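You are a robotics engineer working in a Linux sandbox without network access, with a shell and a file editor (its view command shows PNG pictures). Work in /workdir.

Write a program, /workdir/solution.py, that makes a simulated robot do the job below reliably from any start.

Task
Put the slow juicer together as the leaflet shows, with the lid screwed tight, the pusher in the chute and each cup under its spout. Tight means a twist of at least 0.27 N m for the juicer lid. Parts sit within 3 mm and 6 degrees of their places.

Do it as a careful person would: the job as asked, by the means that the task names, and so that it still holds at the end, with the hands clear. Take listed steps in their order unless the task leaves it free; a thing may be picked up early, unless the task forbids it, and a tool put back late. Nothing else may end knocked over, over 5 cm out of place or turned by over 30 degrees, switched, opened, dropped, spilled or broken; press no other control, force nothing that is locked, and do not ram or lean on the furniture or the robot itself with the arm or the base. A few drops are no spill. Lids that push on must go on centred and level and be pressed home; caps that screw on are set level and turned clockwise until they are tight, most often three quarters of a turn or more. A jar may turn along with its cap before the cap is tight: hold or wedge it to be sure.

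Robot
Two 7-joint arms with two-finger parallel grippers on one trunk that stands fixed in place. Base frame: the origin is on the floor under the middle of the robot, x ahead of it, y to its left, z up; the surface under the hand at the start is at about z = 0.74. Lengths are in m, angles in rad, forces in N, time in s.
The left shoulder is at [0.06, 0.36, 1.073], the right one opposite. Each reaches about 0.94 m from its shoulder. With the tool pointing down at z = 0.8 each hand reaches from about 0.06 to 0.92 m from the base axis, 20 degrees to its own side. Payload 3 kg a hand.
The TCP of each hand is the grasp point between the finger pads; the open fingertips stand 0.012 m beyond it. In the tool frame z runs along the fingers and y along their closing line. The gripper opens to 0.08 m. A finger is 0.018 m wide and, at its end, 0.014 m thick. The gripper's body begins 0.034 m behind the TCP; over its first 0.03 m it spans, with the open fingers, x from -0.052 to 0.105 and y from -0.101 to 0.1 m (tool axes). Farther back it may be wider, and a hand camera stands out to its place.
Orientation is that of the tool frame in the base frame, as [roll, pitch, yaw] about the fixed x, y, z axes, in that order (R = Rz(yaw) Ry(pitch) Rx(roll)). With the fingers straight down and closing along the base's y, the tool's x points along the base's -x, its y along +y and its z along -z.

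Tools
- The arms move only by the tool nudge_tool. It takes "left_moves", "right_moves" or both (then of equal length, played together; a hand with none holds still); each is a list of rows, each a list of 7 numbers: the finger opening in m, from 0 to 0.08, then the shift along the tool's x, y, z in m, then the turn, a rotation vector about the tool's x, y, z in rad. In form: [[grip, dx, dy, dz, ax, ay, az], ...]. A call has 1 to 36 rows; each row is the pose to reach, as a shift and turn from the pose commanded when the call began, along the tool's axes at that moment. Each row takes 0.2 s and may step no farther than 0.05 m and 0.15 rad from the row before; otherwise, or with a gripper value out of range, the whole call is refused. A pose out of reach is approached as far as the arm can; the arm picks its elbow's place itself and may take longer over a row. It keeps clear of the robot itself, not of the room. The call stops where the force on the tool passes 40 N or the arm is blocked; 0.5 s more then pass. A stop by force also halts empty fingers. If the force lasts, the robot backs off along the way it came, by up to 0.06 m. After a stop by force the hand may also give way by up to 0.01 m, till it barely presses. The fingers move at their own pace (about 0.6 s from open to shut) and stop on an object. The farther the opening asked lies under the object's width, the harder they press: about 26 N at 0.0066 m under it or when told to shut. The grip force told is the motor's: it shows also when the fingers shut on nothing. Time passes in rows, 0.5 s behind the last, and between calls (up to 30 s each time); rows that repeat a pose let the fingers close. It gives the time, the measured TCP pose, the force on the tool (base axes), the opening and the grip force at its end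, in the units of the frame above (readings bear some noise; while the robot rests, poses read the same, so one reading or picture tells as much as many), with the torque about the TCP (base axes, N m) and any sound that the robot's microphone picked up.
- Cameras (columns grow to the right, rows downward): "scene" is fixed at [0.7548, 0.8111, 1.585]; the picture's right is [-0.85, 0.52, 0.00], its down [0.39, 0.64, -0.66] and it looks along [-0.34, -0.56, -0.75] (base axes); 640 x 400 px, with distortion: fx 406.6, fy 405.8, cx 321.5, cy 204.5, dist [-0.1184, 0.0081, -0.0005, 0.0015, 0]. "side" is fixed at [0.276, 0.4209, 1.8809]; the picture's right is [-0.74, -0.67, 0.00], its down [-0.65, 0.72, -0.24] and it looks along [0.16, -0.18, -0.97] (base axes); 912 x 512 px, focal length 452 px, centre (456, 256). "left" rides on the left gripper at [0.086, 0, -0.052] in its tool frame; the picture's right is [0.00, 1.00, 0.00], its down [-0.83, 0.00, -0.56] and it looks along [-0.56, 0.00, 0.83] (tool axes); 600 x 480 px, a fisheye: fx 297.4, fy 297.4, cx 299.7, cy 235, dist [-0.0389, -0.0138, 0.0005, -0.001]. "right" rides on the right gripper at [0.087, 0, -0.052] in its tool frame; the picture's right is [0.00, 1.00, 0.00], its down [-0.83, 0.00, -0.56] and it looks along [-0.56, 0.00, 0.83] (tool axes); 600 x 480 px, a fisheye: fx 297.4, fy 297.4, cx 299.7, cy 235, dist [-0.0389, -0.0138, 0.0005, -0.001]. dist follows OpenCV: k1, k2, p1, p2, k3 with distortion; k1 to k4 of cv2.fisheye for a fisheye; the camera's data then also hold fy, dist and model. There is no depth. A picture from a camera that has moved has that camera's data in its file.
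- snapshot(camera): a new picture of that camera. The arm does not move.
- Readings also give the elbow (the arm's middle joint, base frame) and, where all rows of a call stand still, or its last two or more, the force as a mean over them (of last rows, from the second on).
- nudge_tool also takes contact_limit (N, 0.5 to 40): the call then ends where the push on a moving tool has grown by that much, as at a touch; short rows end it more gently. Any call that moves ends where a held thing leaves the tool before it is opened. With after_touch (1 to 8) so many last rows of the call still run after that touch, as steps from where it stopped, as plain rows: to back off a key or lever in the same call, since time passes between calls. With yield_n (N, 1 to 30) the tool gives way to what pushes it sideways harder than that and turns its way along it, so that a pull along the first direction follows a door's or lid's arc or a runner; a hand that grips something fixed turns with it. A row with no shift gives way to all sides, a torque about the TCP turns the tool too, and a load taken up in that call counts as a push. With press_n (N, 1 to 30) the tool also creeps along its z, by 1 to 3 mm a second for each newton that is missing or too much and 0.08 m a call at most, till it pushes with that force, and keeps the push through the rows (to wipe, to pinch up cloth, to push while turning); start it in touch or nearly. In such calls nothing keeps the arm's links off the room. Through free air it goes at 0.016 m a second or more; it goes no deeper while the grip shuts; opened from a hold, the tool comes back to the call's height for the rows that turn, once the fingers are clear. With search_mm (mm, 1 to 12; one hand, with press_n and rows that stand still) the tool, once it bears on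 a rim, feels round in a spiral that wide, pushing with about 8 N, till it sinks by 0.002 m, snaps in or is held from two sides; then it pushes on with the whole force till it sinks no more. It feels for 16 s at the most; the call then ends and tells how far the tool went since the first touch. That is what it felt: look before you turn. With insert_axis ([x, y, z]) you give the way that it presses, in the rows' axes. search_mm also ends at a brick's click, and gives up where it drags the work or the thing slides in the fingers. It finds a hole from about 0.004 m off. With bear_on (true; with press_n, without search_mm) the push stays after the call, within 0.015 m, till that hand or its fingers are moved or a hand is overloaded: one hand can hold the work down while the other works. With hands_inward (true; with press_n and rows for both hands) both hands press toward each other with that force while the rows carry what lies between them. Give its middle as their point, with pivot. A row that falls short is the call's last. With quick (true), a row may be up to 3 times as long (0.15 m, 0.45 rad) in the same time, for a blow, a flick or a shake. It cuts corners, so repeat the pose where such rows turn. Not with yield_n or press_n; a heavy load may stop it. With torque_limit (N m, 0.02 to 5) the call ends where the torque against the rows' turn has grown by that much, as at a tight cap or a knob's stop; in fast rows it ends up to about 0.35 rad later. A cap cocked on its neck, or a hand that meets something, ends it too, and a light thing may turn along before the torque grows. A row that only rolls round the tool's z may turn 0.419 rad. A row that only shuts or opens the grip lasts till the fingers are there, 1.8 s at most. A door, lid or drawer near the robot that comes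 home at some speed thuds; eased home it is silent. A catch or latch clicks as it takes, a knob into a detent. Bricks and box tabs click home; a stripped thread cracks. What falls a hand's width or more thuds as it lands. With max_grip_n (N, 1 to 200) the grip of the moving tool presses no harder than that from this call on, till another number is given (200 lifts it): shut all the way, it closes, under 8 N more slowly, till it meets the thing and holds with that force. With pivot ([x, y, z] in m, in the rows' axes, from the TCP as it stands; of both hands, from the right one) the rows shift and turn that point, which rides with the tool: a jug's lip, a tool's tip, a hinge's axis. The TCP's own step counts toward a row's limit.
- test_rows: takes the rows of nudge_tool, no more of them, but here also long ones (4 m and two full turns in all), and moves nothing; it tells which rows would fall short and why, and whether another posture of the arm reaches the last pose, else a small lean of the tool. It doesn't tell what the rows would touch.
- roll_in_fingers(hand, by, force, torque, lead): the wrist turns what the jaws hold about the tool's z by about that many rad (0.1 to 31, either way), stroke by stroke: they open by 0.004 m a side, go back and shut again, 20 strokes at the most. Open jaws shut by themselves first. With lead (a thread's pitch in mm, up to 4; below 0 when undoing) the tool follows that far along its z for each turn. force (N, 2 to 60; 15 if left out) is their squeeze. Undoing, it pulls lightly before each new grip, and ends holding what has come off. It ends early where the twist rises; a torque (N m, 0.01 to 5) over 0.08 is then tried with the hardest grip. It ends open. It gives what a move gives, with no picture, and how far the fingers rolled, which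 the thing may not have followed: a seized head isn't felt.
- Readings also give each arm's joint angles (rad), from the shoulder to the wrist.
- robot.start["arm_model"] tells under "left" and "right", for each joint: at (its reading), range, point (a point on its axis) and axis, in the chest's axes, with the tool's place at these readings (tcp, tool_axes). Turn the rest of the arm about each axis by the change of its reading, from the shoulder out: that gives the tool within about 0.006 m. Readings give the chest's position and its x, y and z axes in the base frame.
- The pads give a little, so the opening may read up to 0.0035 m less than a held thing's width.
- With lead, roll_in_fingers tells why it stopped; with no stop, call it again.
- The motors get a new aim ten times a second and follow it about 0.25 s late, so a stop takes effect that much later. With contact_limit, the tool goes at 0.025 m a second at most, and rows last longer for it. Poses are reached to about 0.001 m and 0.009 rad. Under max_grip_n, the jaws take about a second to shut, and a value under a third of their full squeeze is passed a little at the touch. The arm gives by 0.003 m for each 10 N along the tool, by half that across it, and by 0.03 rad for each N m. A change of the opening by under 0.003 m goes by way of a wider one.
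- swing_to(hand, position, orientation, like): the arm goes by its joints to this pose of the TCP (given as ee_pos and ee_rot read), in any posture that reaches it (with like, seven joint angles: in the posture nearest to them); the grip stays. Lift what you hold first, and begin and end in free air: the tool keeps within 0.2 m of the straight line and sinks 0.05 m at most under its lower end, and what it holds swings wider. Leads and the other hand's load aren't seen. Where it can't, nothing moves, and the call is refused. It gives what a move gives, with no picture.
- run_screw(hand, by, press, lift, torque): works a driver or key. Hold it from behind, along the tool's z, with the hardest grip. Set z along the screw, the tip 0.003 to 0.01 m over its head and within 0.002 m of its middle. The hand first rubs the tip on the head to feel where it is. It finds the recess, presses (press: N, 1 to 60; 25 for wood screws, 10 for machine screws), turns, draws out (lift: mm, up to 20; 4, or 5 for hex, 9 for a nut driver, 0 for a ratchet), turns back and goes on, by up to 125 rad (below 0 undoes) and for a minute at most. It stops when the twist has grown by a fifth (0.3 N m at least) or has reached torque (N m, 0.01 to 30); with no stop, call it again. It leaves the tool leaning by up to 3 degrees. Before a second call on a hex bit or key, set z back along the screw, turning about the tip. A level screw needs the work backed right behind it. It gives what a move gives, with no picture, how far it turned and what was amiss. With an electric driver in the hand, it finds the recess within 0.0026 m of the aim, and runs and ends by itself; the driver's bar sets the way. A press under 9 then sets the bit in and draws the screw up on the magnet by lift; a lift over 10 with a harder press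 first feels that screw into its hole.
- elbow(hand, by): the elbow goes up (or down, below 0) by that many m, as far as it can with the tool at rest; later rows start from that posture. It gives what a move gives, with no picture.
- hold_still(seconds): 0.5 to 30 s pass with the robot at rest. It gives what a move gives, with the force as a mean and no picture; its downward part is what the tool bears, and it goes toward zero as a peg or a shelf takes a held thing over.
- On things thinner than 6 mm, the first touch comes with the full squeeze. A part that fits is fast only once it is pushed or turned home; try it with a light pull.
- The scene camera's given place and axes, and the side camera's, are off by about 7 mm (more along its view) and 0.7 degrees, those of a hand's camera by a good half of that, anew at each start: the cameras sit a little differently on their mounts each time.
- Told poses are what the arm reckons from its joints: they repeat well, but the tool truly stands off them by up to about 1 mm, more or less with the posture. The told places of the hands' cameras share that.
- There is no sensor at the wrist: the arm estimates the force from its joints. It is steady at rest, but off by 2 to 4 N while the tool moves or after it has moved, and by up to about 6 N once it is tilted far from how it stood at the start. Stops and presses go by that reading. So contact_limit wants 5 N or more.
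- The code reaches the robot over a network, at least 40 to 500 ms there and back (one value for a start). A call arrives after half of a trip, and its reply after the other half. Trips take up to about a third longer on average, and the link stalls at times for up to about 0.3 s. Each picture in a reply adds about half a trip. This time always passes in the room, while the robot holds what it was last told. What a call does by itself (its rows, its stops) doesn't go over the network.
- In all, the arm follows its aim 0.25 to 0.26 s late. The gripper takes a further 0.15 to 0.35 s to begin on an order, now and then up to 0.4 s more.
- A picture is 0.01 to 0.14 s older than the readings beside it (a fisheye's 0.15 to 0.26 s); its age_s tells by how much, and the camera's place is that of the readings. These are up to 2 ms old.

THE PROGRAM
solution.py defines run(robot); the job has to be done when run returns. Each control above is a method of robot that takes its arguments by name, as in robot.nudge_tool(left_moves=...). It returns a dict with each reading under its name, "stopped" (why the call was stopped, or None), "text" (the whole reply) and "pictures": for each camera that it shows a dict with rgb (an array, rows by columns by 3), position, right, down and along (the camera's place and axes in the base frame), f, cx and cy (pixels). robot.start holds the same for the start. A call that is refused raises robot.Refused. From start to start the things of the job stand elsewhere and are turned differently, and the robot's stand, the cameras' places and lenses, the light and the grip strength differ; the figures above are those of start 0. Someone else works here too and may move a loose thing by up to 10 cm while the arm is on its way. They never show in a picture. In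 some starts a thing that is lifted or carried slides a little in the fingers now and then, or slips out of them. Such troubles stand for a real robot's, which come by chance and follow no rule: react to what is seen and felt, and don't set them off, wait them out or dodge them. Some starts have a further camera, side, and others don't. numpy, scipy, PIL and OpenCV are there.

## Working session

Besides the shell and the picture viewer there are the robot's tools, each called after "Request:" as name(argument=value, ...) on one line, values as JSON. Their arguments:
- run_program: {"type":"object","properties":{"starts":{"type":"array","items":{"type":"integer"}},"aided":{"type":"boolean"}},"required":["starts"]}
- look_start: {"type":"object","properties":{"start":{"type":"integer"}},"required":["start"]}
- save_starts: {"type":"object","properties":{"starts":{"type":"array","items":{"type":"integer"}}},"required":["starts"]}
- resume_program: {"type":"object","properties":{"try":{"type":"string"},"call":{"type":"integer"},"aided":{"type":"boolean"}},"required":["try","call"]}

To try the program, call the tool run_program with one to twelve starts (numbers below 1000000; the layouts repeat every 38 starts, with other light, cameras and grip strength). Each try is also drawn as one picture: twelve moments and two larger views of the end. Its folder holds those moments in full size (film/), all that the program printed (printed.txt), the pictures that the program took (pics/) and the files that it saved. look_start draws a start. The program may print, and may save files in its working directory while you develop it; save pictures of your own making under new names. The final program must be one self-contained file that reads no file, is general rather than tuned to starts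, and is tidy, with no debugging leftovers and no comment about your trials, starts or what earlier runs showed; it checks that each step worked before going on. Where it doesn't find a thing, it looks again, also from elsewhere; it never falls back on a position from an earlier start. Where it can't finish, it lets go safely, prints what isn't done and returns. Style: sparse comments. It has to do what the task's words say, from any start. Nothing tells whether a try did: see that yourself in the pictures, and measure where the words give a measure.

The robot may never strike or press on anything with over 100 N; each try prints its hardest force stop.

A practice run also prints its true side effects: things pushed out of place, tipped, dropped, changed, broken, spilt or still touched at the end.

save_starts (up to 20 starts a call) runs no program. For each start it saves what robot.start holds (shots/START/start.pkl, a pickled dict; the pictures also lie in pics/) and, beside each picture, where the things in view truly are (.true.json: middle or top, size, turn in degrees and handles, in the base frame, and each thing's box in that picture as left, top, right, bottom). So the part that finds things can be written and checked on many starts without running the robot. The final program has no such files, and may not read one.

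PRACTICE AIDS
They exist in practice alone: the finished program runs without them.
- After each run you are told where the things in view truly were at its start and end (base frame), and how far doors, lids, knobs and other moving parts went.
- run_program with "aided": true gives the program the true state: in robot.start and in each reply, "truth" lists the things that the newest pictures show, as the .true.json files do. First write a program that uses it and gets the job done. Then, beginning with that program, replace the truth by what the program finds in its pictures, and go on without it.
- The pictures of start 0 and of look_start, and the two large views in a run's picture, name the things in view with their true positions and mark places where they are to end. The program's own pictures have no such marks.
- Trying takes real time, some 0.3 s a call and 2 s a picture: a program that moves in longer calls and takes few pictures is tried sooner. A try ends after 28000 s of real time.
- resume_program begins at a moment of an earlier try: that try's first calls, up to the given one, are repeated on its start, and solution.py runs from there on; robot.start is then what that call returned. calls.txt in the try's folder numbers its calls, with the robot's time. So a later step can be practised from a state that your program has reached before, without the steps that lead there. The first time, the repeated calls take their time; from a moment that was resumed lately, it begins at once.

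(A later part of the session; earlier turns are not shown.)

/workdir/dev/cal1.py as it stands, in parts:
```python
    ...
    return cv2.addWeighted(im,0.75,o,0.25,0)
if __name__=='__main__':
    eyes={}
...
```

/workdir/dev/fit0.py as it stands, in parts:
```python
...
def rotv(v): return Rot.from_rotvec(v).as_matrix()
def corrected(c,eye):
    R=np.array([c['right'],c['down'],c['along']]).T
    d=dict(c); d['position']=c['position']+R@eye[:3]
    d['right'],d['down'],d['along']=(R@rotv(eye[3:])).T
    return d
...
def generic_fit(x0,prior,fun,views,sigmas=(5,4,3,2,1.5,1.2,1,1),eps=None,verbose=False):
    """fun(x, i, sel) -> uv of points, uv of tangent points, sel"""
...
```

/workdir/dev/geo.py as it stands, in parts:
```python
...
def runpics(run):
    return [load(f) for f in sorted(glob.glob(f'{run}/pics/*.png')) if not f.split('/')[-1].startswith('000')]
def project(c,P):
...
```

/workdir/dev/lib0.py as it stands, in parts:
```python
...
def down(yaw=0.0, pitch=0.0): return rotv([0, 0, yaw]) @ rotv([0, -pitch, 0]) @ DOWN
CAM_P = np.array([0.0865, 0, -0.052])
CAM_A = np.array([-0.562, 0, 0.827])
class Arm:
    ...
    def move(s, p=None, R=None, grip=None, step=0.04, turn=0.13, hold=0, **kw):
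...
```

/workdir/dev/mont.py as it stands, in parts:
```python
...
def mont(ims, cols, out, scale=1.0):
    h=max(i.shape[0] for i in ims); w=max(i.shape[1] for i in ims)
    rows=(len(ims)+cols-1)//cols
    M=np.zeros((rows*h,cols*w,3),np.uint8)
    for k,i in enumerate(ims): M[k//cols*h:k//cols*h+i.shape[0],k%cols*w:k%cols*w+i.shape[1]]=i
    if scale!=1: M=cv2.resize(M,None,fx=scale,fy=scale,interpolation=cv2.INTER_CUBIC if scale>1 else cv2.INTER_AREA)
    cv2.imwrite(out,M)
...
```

View /workdir/v/a.png

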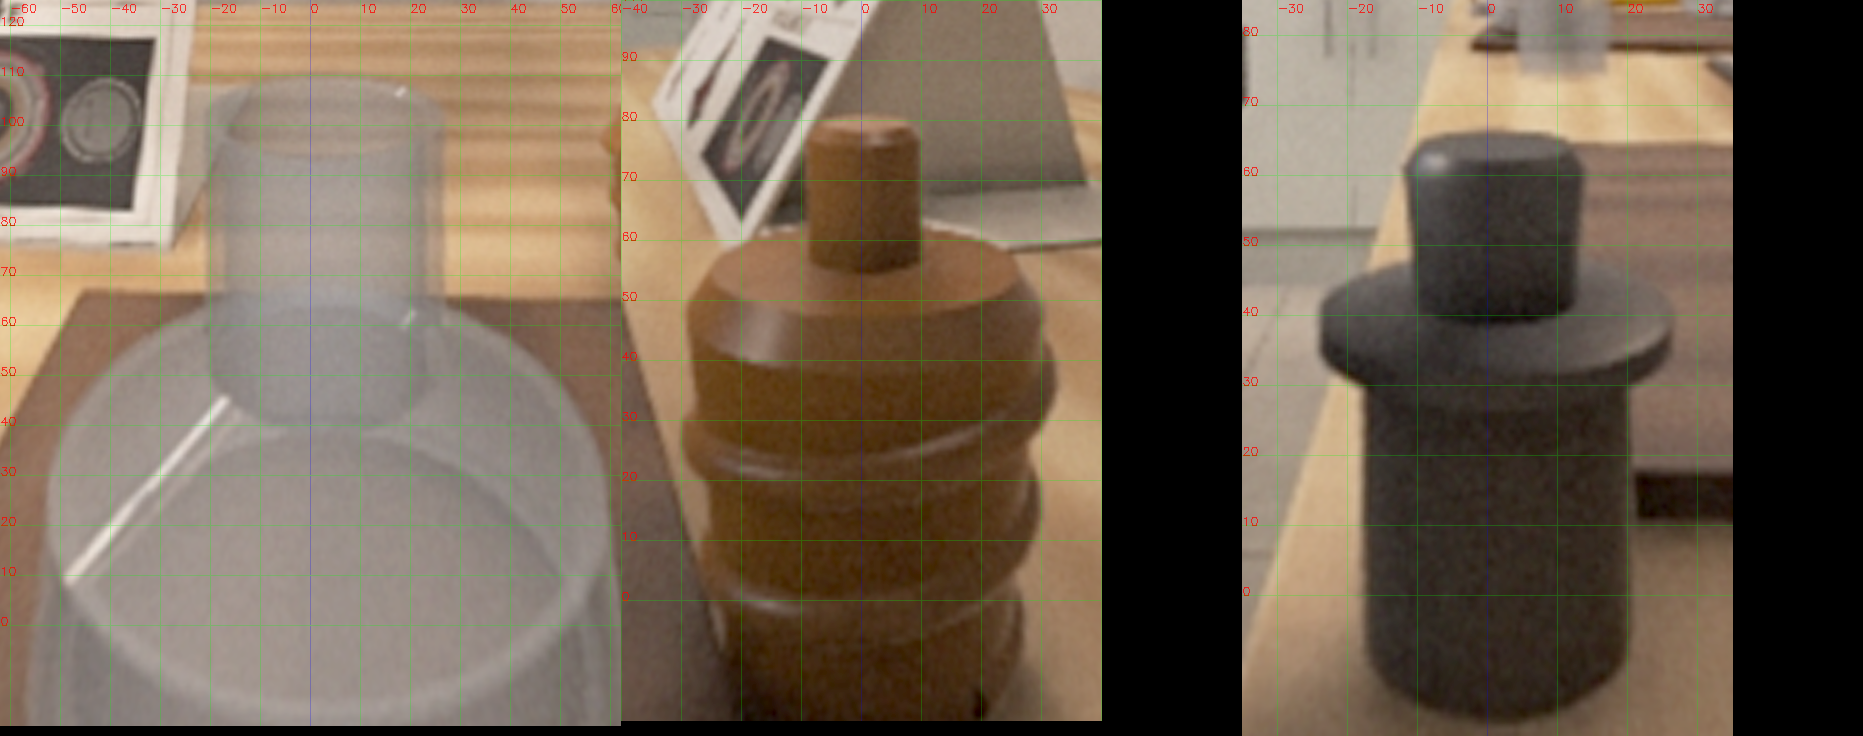

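View /workdir/v/b.png

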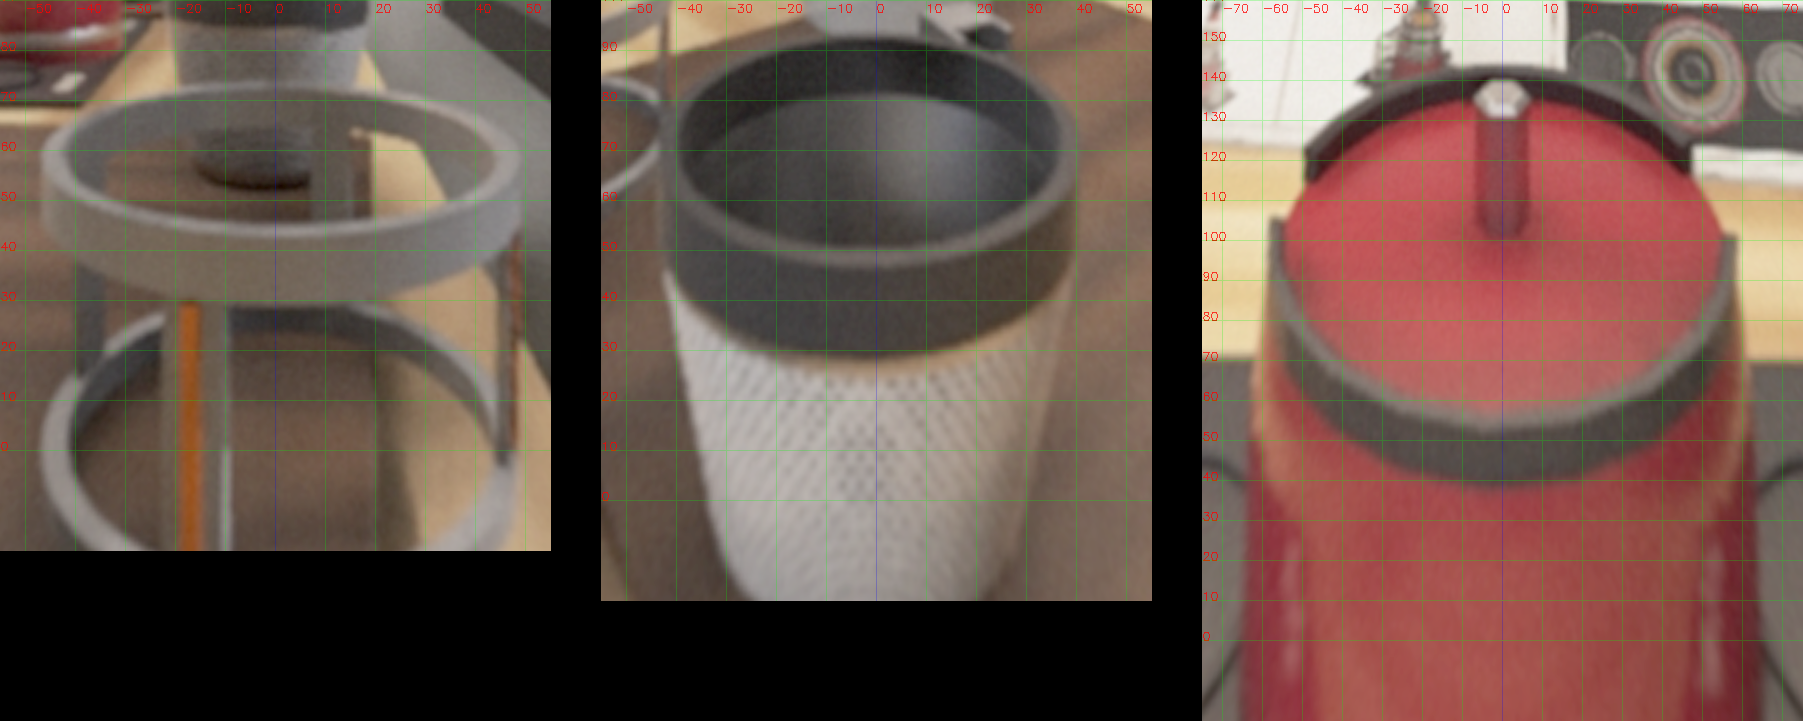

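```bash
cd /workdir; cat > dev/shape1.py <<'EOF'
import sys; sys.path.insert(0,'dev')
from fit0 import *; from s1 import P,G; from mont import mont
# name: (clear, z0, list of closed polygons with (r,z) given as numbers or parameter names, params)
M={
'bowl':(1,0.751,[[('h',0),('R',0),('R',52),('r',52),('r','f'),('h','f')]],dict(h=7.5,R=50,r=47.5,f=3)),
'jcup':(1,0.74,[[(0,0),('Rb',0),('R',78),('r',78),('rb','f'),(0,'f')]],dict(R=28,r=25.5,Rb=27,rb=24.5,f=3)),
'cage':(0,0.751,[[('r','a'),('R','a'),('R',62),('r',62)],[('rb',0),('Rb',0),('Rb','b'),('rb','b')]],dict(R=46,r=42,Rb=46,rb=42,a=52,b=5)),
'sieve':(0,0.751,[[(18,0),('Rb',0),('R2','a'),('R','a'),('R',76),('r',76),('r','a'),(27,3),(18,3)]],dict(R=40.5,r=37.5,Rb=31,R2=39.5,a=62)),
'seal':(0,0.751,[[('r',0),('R',0),('R',10),('r',10)]],dict(R=16,r=7.5)),
'lid':(1,0.751,[[('r','g'),('R','g'),('R','a'),('r2','a'),('C','b'),('C',106),('c',106),('c','b2'),('r3','a2')]],dict(g=1,R=54.5,r=51,a=30,r2=50,C=23,c=20,b=54,b2=52,r3=50,a2=27)),
'pusher':(0,0.74,[[(0,0),('B0',0),('B',3),('B','a'),('R','a'),('R','b'),('k','b2'),('K','c'),('K2',68),(0,68)]],dict(B0=17,B=18.5,a=40,R=24,b=44,b2=46,k=11,K=13,c=65,K2=11)),
'auger':(0,0.74,[[(0,0),('B',0),('R','a'),('R2','b'),('S','c'),('S','d'),('S2',84),(0,84)]],dict(B=23,R=28,a=52,R2=24,b=59,S=9,c=63,d=82,S2=7)),
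'base':(0,0.74,[[(0,6),('B',6),('B2',50),('T','a'),('T','b'),('t','b'),('t','a'),(6.3,'a'),(6.3,133),(4,137),(0,137)],[('cr','p'),('cR','p'),('cR','q'),('cr','q')]],dict(B=62,B2=60,T=56,t=52,a=106,b=114,p=6,q=9,cr=30,cR=31.5,cy=93,px=64,py=128)),
}
names=list(M); off={}; x0=[0]*12; pr=([0.004]*3+[0.007]*3)*2; lab={}
for n in names:
    off[n]=len(x0); x0+=[0,0,0]; pr+=[0.0004,0.0004,0.0002]
    for k,v in M[n][3].items(): lab[n,k]=len(x0); x0.append(v/1000); pr.append(0.002)
x0=np.array(x0,float); pr=np.array(pr)
x0[:6]=np.array([ 0.2,-1.99,-3.93,-9.74,4.08,1.47])/1000
V=[];K=[]
for n in names:
    for i in G[n][1]: V.append(P[i]);K.append(n)
def polys(x,n): return [np.array([[x[lab[n,v]] if isinstance(v,str) else v/1000 for v in p] for p in poly]) for poly in M[n][2]]
def solid(ps):
    im=np.zeros((1500,700),np.uint8)
    for p in ps: cv2.fillPoly(im,[np.round(p*1e4).astype(np.int32)],1)
    return cv2.erode(im,np.ones((7,7),np.uint8))
def fun(x,i,sel):
    n=K[i]; e=0 if 'left' in V[i]['file'] else 6
    c=corrected(V[i],x[e:e+6]); o=np.array([*G[n][0][:2],M[n][1]])+x[off[n]:off[n]+3]; ps=polys(x,n); A=np.vstack(ps); C=c['position']-o
    def pts(S):
        a,b,t,ph,ci,sh=S.T; a=a.astype(int); b=b.astype(int)
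        def f(t,ph):
            q=A[a]*(1-t[:,None])+A[b]*t[:,None]
            return np.stack([q[:,0]*np.cos(ph),q[:,0]*np.sin(ph)+(sh*x[lab['base','cy']]),q[:,1]],1)
        return f(t,ph),f(t+0.01*(1-ci),ph+0.01*ci)
    def plate():
        px,py,pz=[x[lab['base',k]] for k in ('px','py','p')]; s=np.linspace(-0.95,0.95,25)[:,None]; Q=[];T=[]
        for sg in (-1,1):
            Q+=[[sg*px,0,pz]+s*[0,py,0],[0,sg*py,pz]+s*[px,0,0]]; T+=[0*s+[0,1e-3,0],0*s+[1e-3,0,0]]
        return np.vstack(Q),np.vstack(Q)+np.vstack(T)
    def both(S):
        Q,T=pts(S)
        if n=='base': q,t=plate(); Q,T=np.vstack([Q,q]),np.vstack([T,t])
        return Q,T
    if sel is None:
        S=[];k0=0
        for j,p in enumerate(ps):
            for k in range(len(p)):
                k2=(k+1)%len(p)
                for sh in ((-1,1) if n=='base' and j==1 else (0,)):
                    if p[k,0]>0 and not (n=='base' and j==0 and k==2): S+=[(k0+k,k0+k,0,ph,1,sh) for ph in np.linspace(0,2*np.pi,int(p[k,0]*1500)+8,endpoint=False)]
                d=p[k2]-p[k]; nr,nz=d[1],-d[0]
                if abs(nr)>1e-4 and p[k,0]>0:
                    cs=(nr*p[k,0]+nz*(p[k,1]-C[2]))/(nr*np.hypot(*C[:2]))
                    if abs(cs)<0.98:
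                        m=int(np.linalg.norm(d)/0.003)
                        S+=[(k0+k,k0+k2,(t+0.5)/m,np.arctan2(C[1],C[0])+sg*np.arccos(cs),0,0) for t in range(m) for sg in (-1,1)]
            k0+=len(p)
        S=np.array(S); Q,_=both(S); vis=np.ones(len(Q),bool)
        if not M[n][0]:
            so=solid(ps[:1] if n=='base' else ps); d=C-Q; d/=np.linalg.norm(d,axis=1)[:,None]
            R=Q[:,None]+d[:,None]*np.arange(0.0005,0.16,0.0007)[None,:,None]
            r=np.minimum(np.hypot(R[...,0],R[...,1])*1e4,699).astype(int); z=np.clip(R[...,2]*1e4,0,1499).astype(int)
            vis=~so[z,r].any(1)
        sel=(S,vis)
    Q,T=both(sel[0]); Q,T=Q[sel[1]],T[sel[1]]
    return project(c,Q+o),project(c,T+o),sel,list(range(e,e+6))+list(range(off[n],off[n]+3+len(M[n][3])))
def show(x,idx,out,cols=4):
    ims=[]
    for i in idx:
        n=K[i]; e=0 if 'left' in V[i]['file'] else 6; uv=fun(x,i,None)[0]; lo=uv.min(0)-8; k=470/(uv.max(0)+8-lo).max()
        im=cv2.warpAffine(V[i]['rgb'],np.array([[k,0,-k*lo[0]],[0,k,-k*lo[1]]]),(470,470),flags=cv2.INTER_CUBIC); im=(255*(im/255.)**0.7).astype(np.uint8)[:,:,::-1].copy()
        for u in (uv-lo)*k: cv2.circle(im,(int(round(u[0])),int(round(u[1]))),1,(0,255,0),-1)
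        ims.append(im[::-1,::-1])
    mont(ims,cols,out)
if __name__=='__main__':
    x=generic_fit(x0,pr,fun,V,(6,5,4,4,3,3,2.5,2,2,1.5,1.5,1.5,1,1,1),verbose=False)
    print(np.round(x[:12]*1000,2))
    for n in names: print(n,np.round(x[off[n]:off[n]+3]*1000,1),{k:round(float(x[lab[n,k]])*1000,1) for k in M[n][3]})
    pickle.dump(x,open('dev/shape1.pkl','wb'))
    ix=lambda n,j:K.index(n)+j
    show(x,[ix('bowl',0),ix('jcup',2),ix('cage',2),ix('sieve',2),ix('lid',0),ix('lid',1),ix('lid',3),ix('pusher',2),ix('auger',2),ix('base',0),ix('base',2),ix('base',5)],'v/a.png')
EOF
time python3 dev/shape1.py
```

```text
[  0.85  -2.3   -6.05  -7.66  -0.1    3.16   0.03   0.62   4.99 -12.3
   8.23   0.52]
bowl [-0.5 -0.1  0.1] {'h': 7.2, 'R': 50.5, 'r': 50.5, 'f': 0.5}
jcup [-1.2  0.2  0.3] {'R': 28.5, 'r': 28.5, 'Rb': 27.2, 'rb': 27.1, 'f': -0.3}
cage [-1.4 -0.3  0. ] {'R': 46.8, 'r': 42.4, 'Rb': 46.7, 'rb': 41.9, 'a': 52.0, 'b': 7.3}
sieve [-1.3  0.4  0.1] {'R': 41.2, 'r': 37.5, 'Rb': 29.8, 'R2': 41.4, 'a': 62.4}
seal [1.1 0.3 0.1] {'R': 14.7, 'r': 8.5}
lid [-1.4 -0.9  0.5] {'g': 1.2, 'R': 51.0, 'r': 49.3, 'a': 37.5, 'r2': 51.1, 'C': 22.3, 'c': 21.9, 'b': 55.2, 'b2': 55.1, 'r3': 51.2, 'a2': 37.5}
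pusher [0.1 0.6 0. ] {'B0': 14.7, 'B': 17.7, 'a': 40.0, 'R': 22.3, 'b': 41.2, 'b2': 46.4, 'k': 10.4, 'K': 13.7, 'c': 63.7, 'K2': 12.9}
auger [-0.3 -0.3  0.1] {'B': 23.7, 'R': 24.5, 'a': 55.6, 'R2': 21.3, 'b': 57.3, 'S': 8.7, 'c': 65.6, 'd': 82.8, 'S2': 7.7}
base [-0.7 -0.2  0.3] {'B': 60.6, 'B2': 60.5, 'T': 52.4, 't': 52.1, 'a': 105.3, 'b': 111.7, 'p': 6.0, 'q': 6.6, 'cr': 29.7, 'cR': 29.7, 'cy': 93.8, 'px': 63.7, 'py': 128.3}
real	0m9.200s
user	0m16.606s
sys	0m0.763s
```

View /workdir/v/a.png

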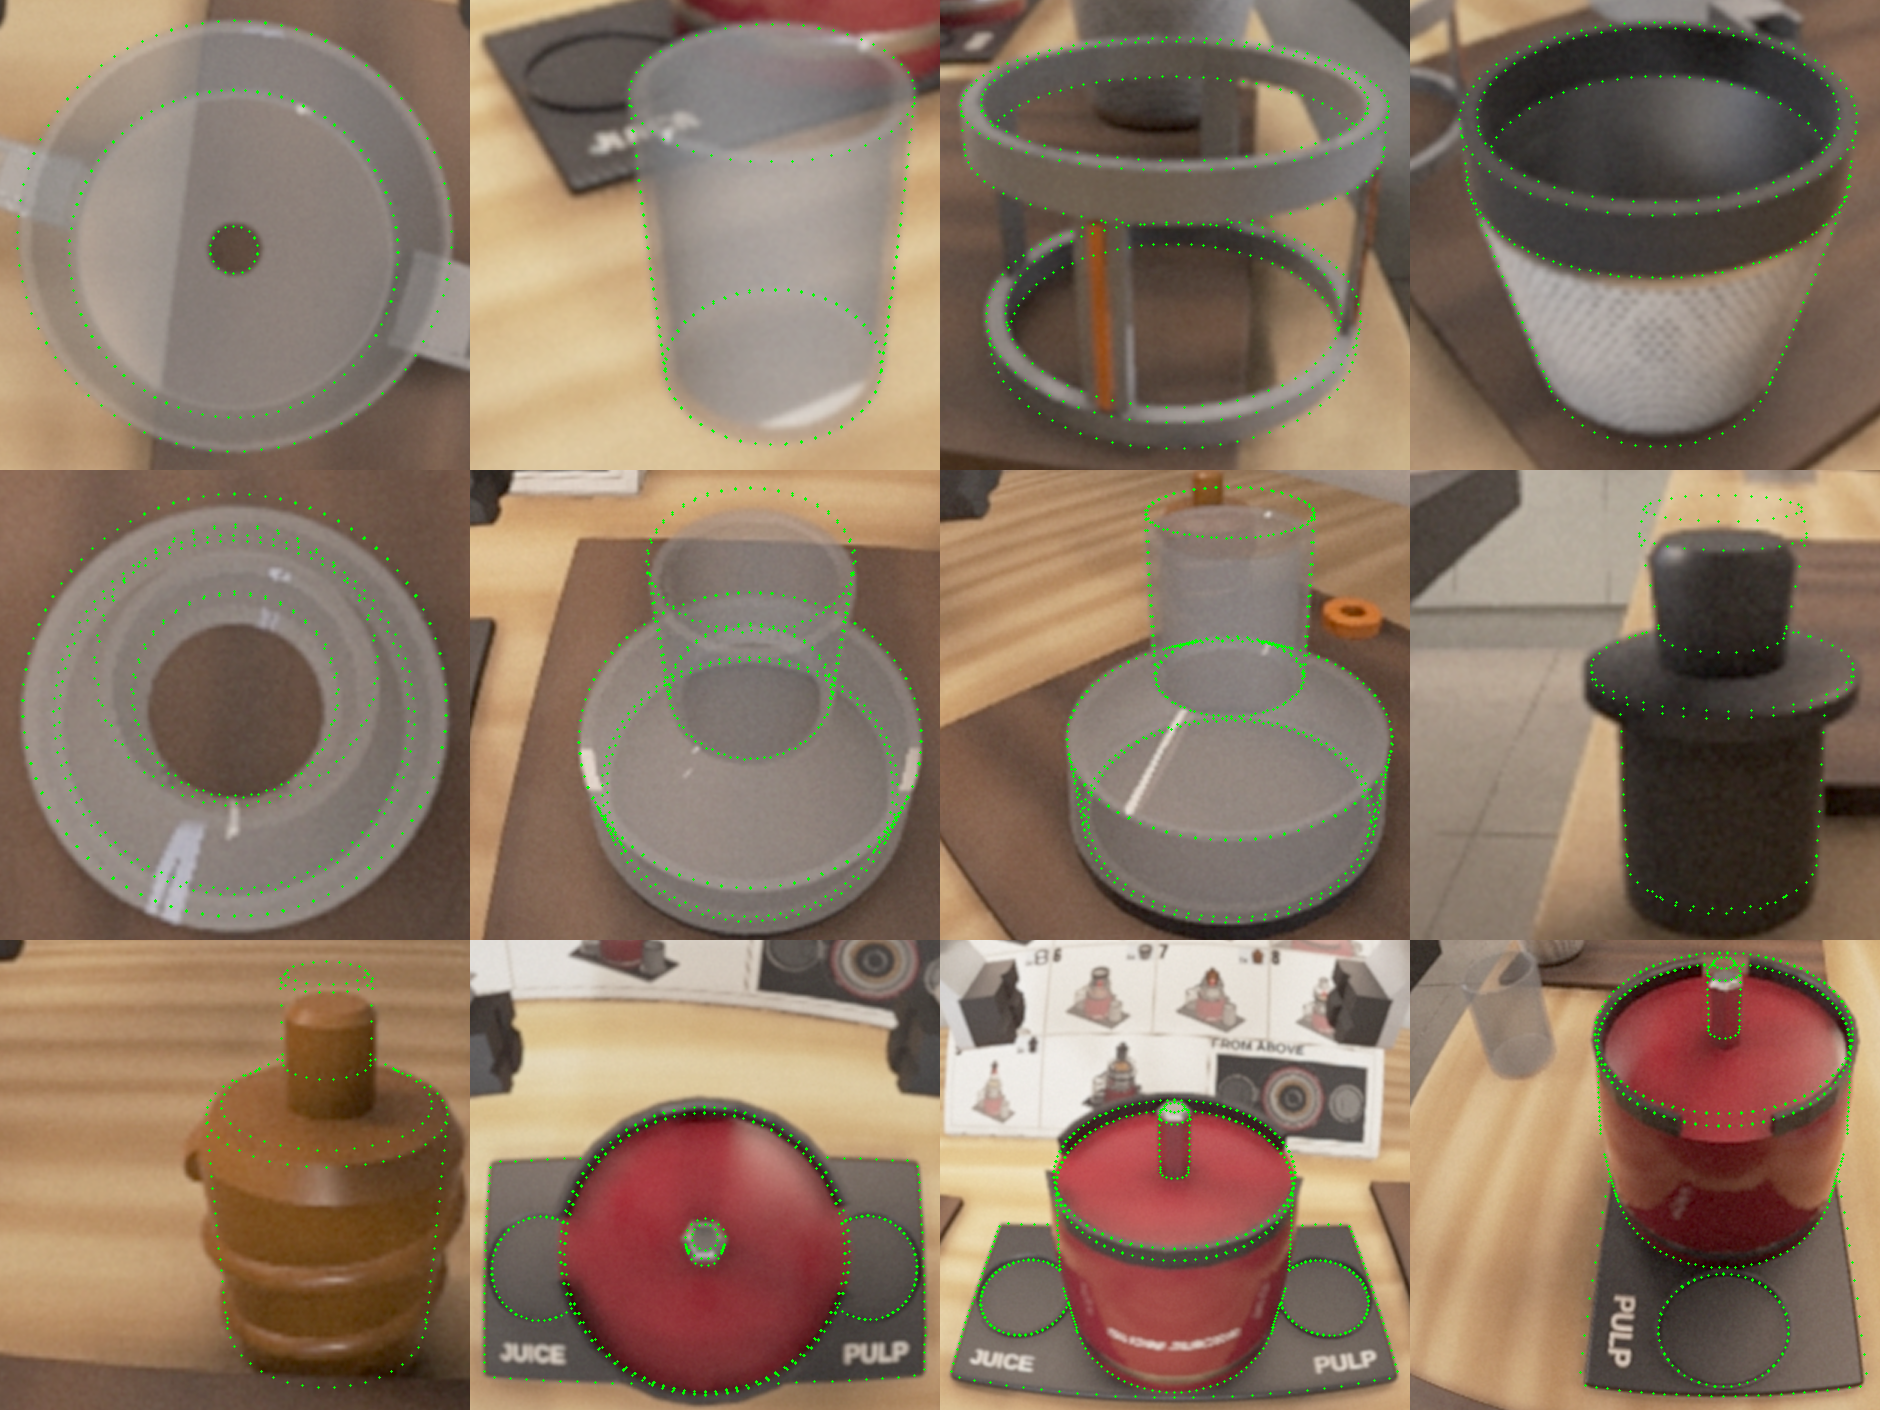

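```bash
cd /workdir; cat > dev/ba.py <<'EOF'
import sys; sys.path.insert(0,'dev')
from fit0 import *
from scipy.optimize import least_squares
def rays(c,uv):
    x=(uv[:,0]-c['cx'])/c['f']; y=(uv[:,1]-c['cy'])/c['fy']; d=np.hypot(x,y)+1e-12; t=d.copy(); k=c['dist']
    for _ in range(10):
        t2=t*t; t=d/(1+t2*(k[0]+t2*(k[1]+t2*(k[2]+t2*k[3]))))
    return np.stack([x/d*np.sin(t),y/d*np.sin(t),np.cos(t)],1)
def feats(c):
    g=cv2.cvtColor(c['rgb'],cv2.COLOR_RGB2GRAY); m=np.zeros_like(g); cv2.circle(m,(300,235),290,255,-1); m[405:]=0
    m[300:,60:215]=0; m[300:,385:540]=0
    k,d=cv2.SIFT_create(800,contrastThreshold=0.02,enable_precise_upscale=True).detectAndCompute(g,m)
    return rays(c,np.array([p.pt for p in k])),d
def calib(V,verbose=True):
    F=[feats(c) for c in V]; R=np.array([np.array([c['right'],c['down'],c['along']]).T for c in V]); p=np.array([c['position'] for c in V])
    I,Jx,A,B=[],[],[],[]
    bf=cv2.BFMatcher()
    for i in range(len(V)):
        for j in range(i):
            if np.linalg.norm(p[i]-p[j])<0.04: continue
            m=[(a.queryIdx,a.trainIdx) for a,b in bf.knnMatch(F[i][1],F[j][1],k=2) if a.distance<0.75*b.distance]
            for a,b in m: I.append(i);Jx.append(j);A.append(F[i][0][a]);B.append(F[j][0][b])
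    I,Jx,A,B=map(np.array,(I,Jx,A,B))
    def res(x,k):
        Rc=R@rotv(x[3:]); pc=p+R@x[:3]
        a=np.einsum('nij,nj->ni',Rc[I[k]],A[k]); b=np.einsum('nij,nj->ni',Rc[Jx[k]],B[k]); t=pc[Jx[k]]-pc[I[k]]
        n1,n2=np.cross(t,a),np.cross(t,b)
        return 297*(n1*b).sum(1)/np.sqrt((n1**2+n2**2).sum(1))
    x=np.zeros(6); k=np.abs(res(x,slice(None)))<14
    for sc in (4,2,1,0.6):
        s=least_squares(lambda x:np.r_[res(x,k),x/([0.006]*3+[0.01]*3)],x,loss='cauchy',f_scale=sc,x_scale=1e-3); x=s.x
    r=res(x,k)
    if verbose: print(len(I),k.sum(),(abs(r)<1).sum(),np.median(abs(r)),np.round(x*1000,2),np.round(np.sqrt(np.diag(np.linalg.inv(s.jac.T@s.jac)))*1000,2))
    return x
if __name__=='__main__':
    P=runpics('runs/003_start0')
    E={}
    for side in ('left','right'):
        V=[c for c in P if side in c['file']]
        E[side]=calib(V); calib(V[::2]); calib(V[1::2])
    pickle.dump(E,open('dev/eyes003.pkl','wb'))
    calib(runpics('runs/002_start0'))
EOF
time python3 dev/ba.py
```

```text
4879 2088 1326 0.5105070737014311 [-0.29 -1.41 -2.99 -1.35  2.51  1.38] [0.23 0.28 0.18 0.79 0.81 0.49]
1298 544 342 0.5279878493648109 [ 0.04 -1.85 -2.31 -2.51  2.65 -0.16] [0.51 0.58 0.51 1.78 1.6  0.89]
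845 270 170 0.6195728387750413 [-0.35 -1.69 -2.87 -0.86  2.35  1.81] [0.62 1.03 0.76 1.55 2.21 1.4 ]
1799 699 331 1.1906012319299915 [  2.1    5.83   1.71 -10.91   1.43  -1.62] [0.51 0.77 0.48 2.35 1.92 1.53]
428 163 76 1.2707263631966568 [  2.46   5.29   1.11 -14.53   0.06  -1.32] [0.95 2.02 1.07 5.61 3.97 3.47]
406 112 41 1.7770633307985264 [-4.37 10.3  -2.12 24.95 -0.41 -4.53] [1.28 0.98 0.85 3.43 3.53 2.65]
4130 2646 1316 1.0087419935457977 [-0.94  1.41 -4.38  9.74 -5.52  0.39] [6.62 1.64 0.84 3.97 1.99 0.36]
real	0m7.518s
user	0m8.586s
sys	0m0.895s
```

```bash
cd /workdir; cat > dev/e3.py <<'EOF'
def run(robot):
    L, R = Arm(robot, 'left'), Arm(robot, 'right')
    T = {t['name']: t for t in robot.start['truth']}
    pickle.dump(robot.start['truth'], open('truth.pkl', 'wb'))
    b = np.array(T['slow juicer base']['centre']); b[2] = 0.74
    def park(A, s): A.move([0.36, b[1] + s * 0.42, 1.06], down())
    park(L, 1); park(R, -1)
    for A, s in ((L, 1), (R, -1)):
        for dy, dx in ((0.42, -0.06), (0.27, 0.04), (0.12, -0.10)):
            A.move([min(b[0] + dx, 0.64), b[1] + s * dy, 1.03], down(0, -0.25), hold=1)
            robot.snapshot(camera=A.name)
        az = np.arctan2(b[1] - s * 0.36, b[0] - 0.06)
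        for yaw, pitch, dist in ((-s * 1.5, 0, 0.24), (-s * 0.75, 0.25, 0.27), (0, -0.25, 0.25), (0, 0.0, 0.21), (s * 0.75, 0.15, 0.25), (s * 1.5, 0, 0.24)):
            Rm = down(yaw, pitch)
            A.move(b + [0, 0, 0.07] - Rm @ (CAM_A * dist + CAM_P), Rm, hold=1)
            robot.snapshot(camera=A.name)
            print(A.name, np.round(A.pos, 3), A.q, A.r[A.name + '_elbow'])
        if s == -1: robot.snapshot(camera=A.name)
        A.move(A.p + [0, 0, 0.08], down())
        park(A, s)
    if abs(b[1] - 0.1) < 0.01 and b[0] < 0.6:
        R.move([0.5, -0.13, 1.03], down())
        for yaw in (0, 1.57):
            R.move(R=down(yaw))
            for g in (0.08, 0.0):
                R.move(grip=g, hold=4)
                Rm = down(-1.57, 0.97)
                L.move(np.array([0.5, -0.13, 1.07]) - Rm @ (CAM_A * 0.3 + CAM_P), Rm, hold=1)
                p = robot.snapshot(camera='left'); print('hand', R.pos, R.r['right_ee_rot'], R.width)
                robot.snapshot(camera='right')
EOF
cat dev/lib0.py dev/e3.py > solution.py
```

```text
(no output)
```

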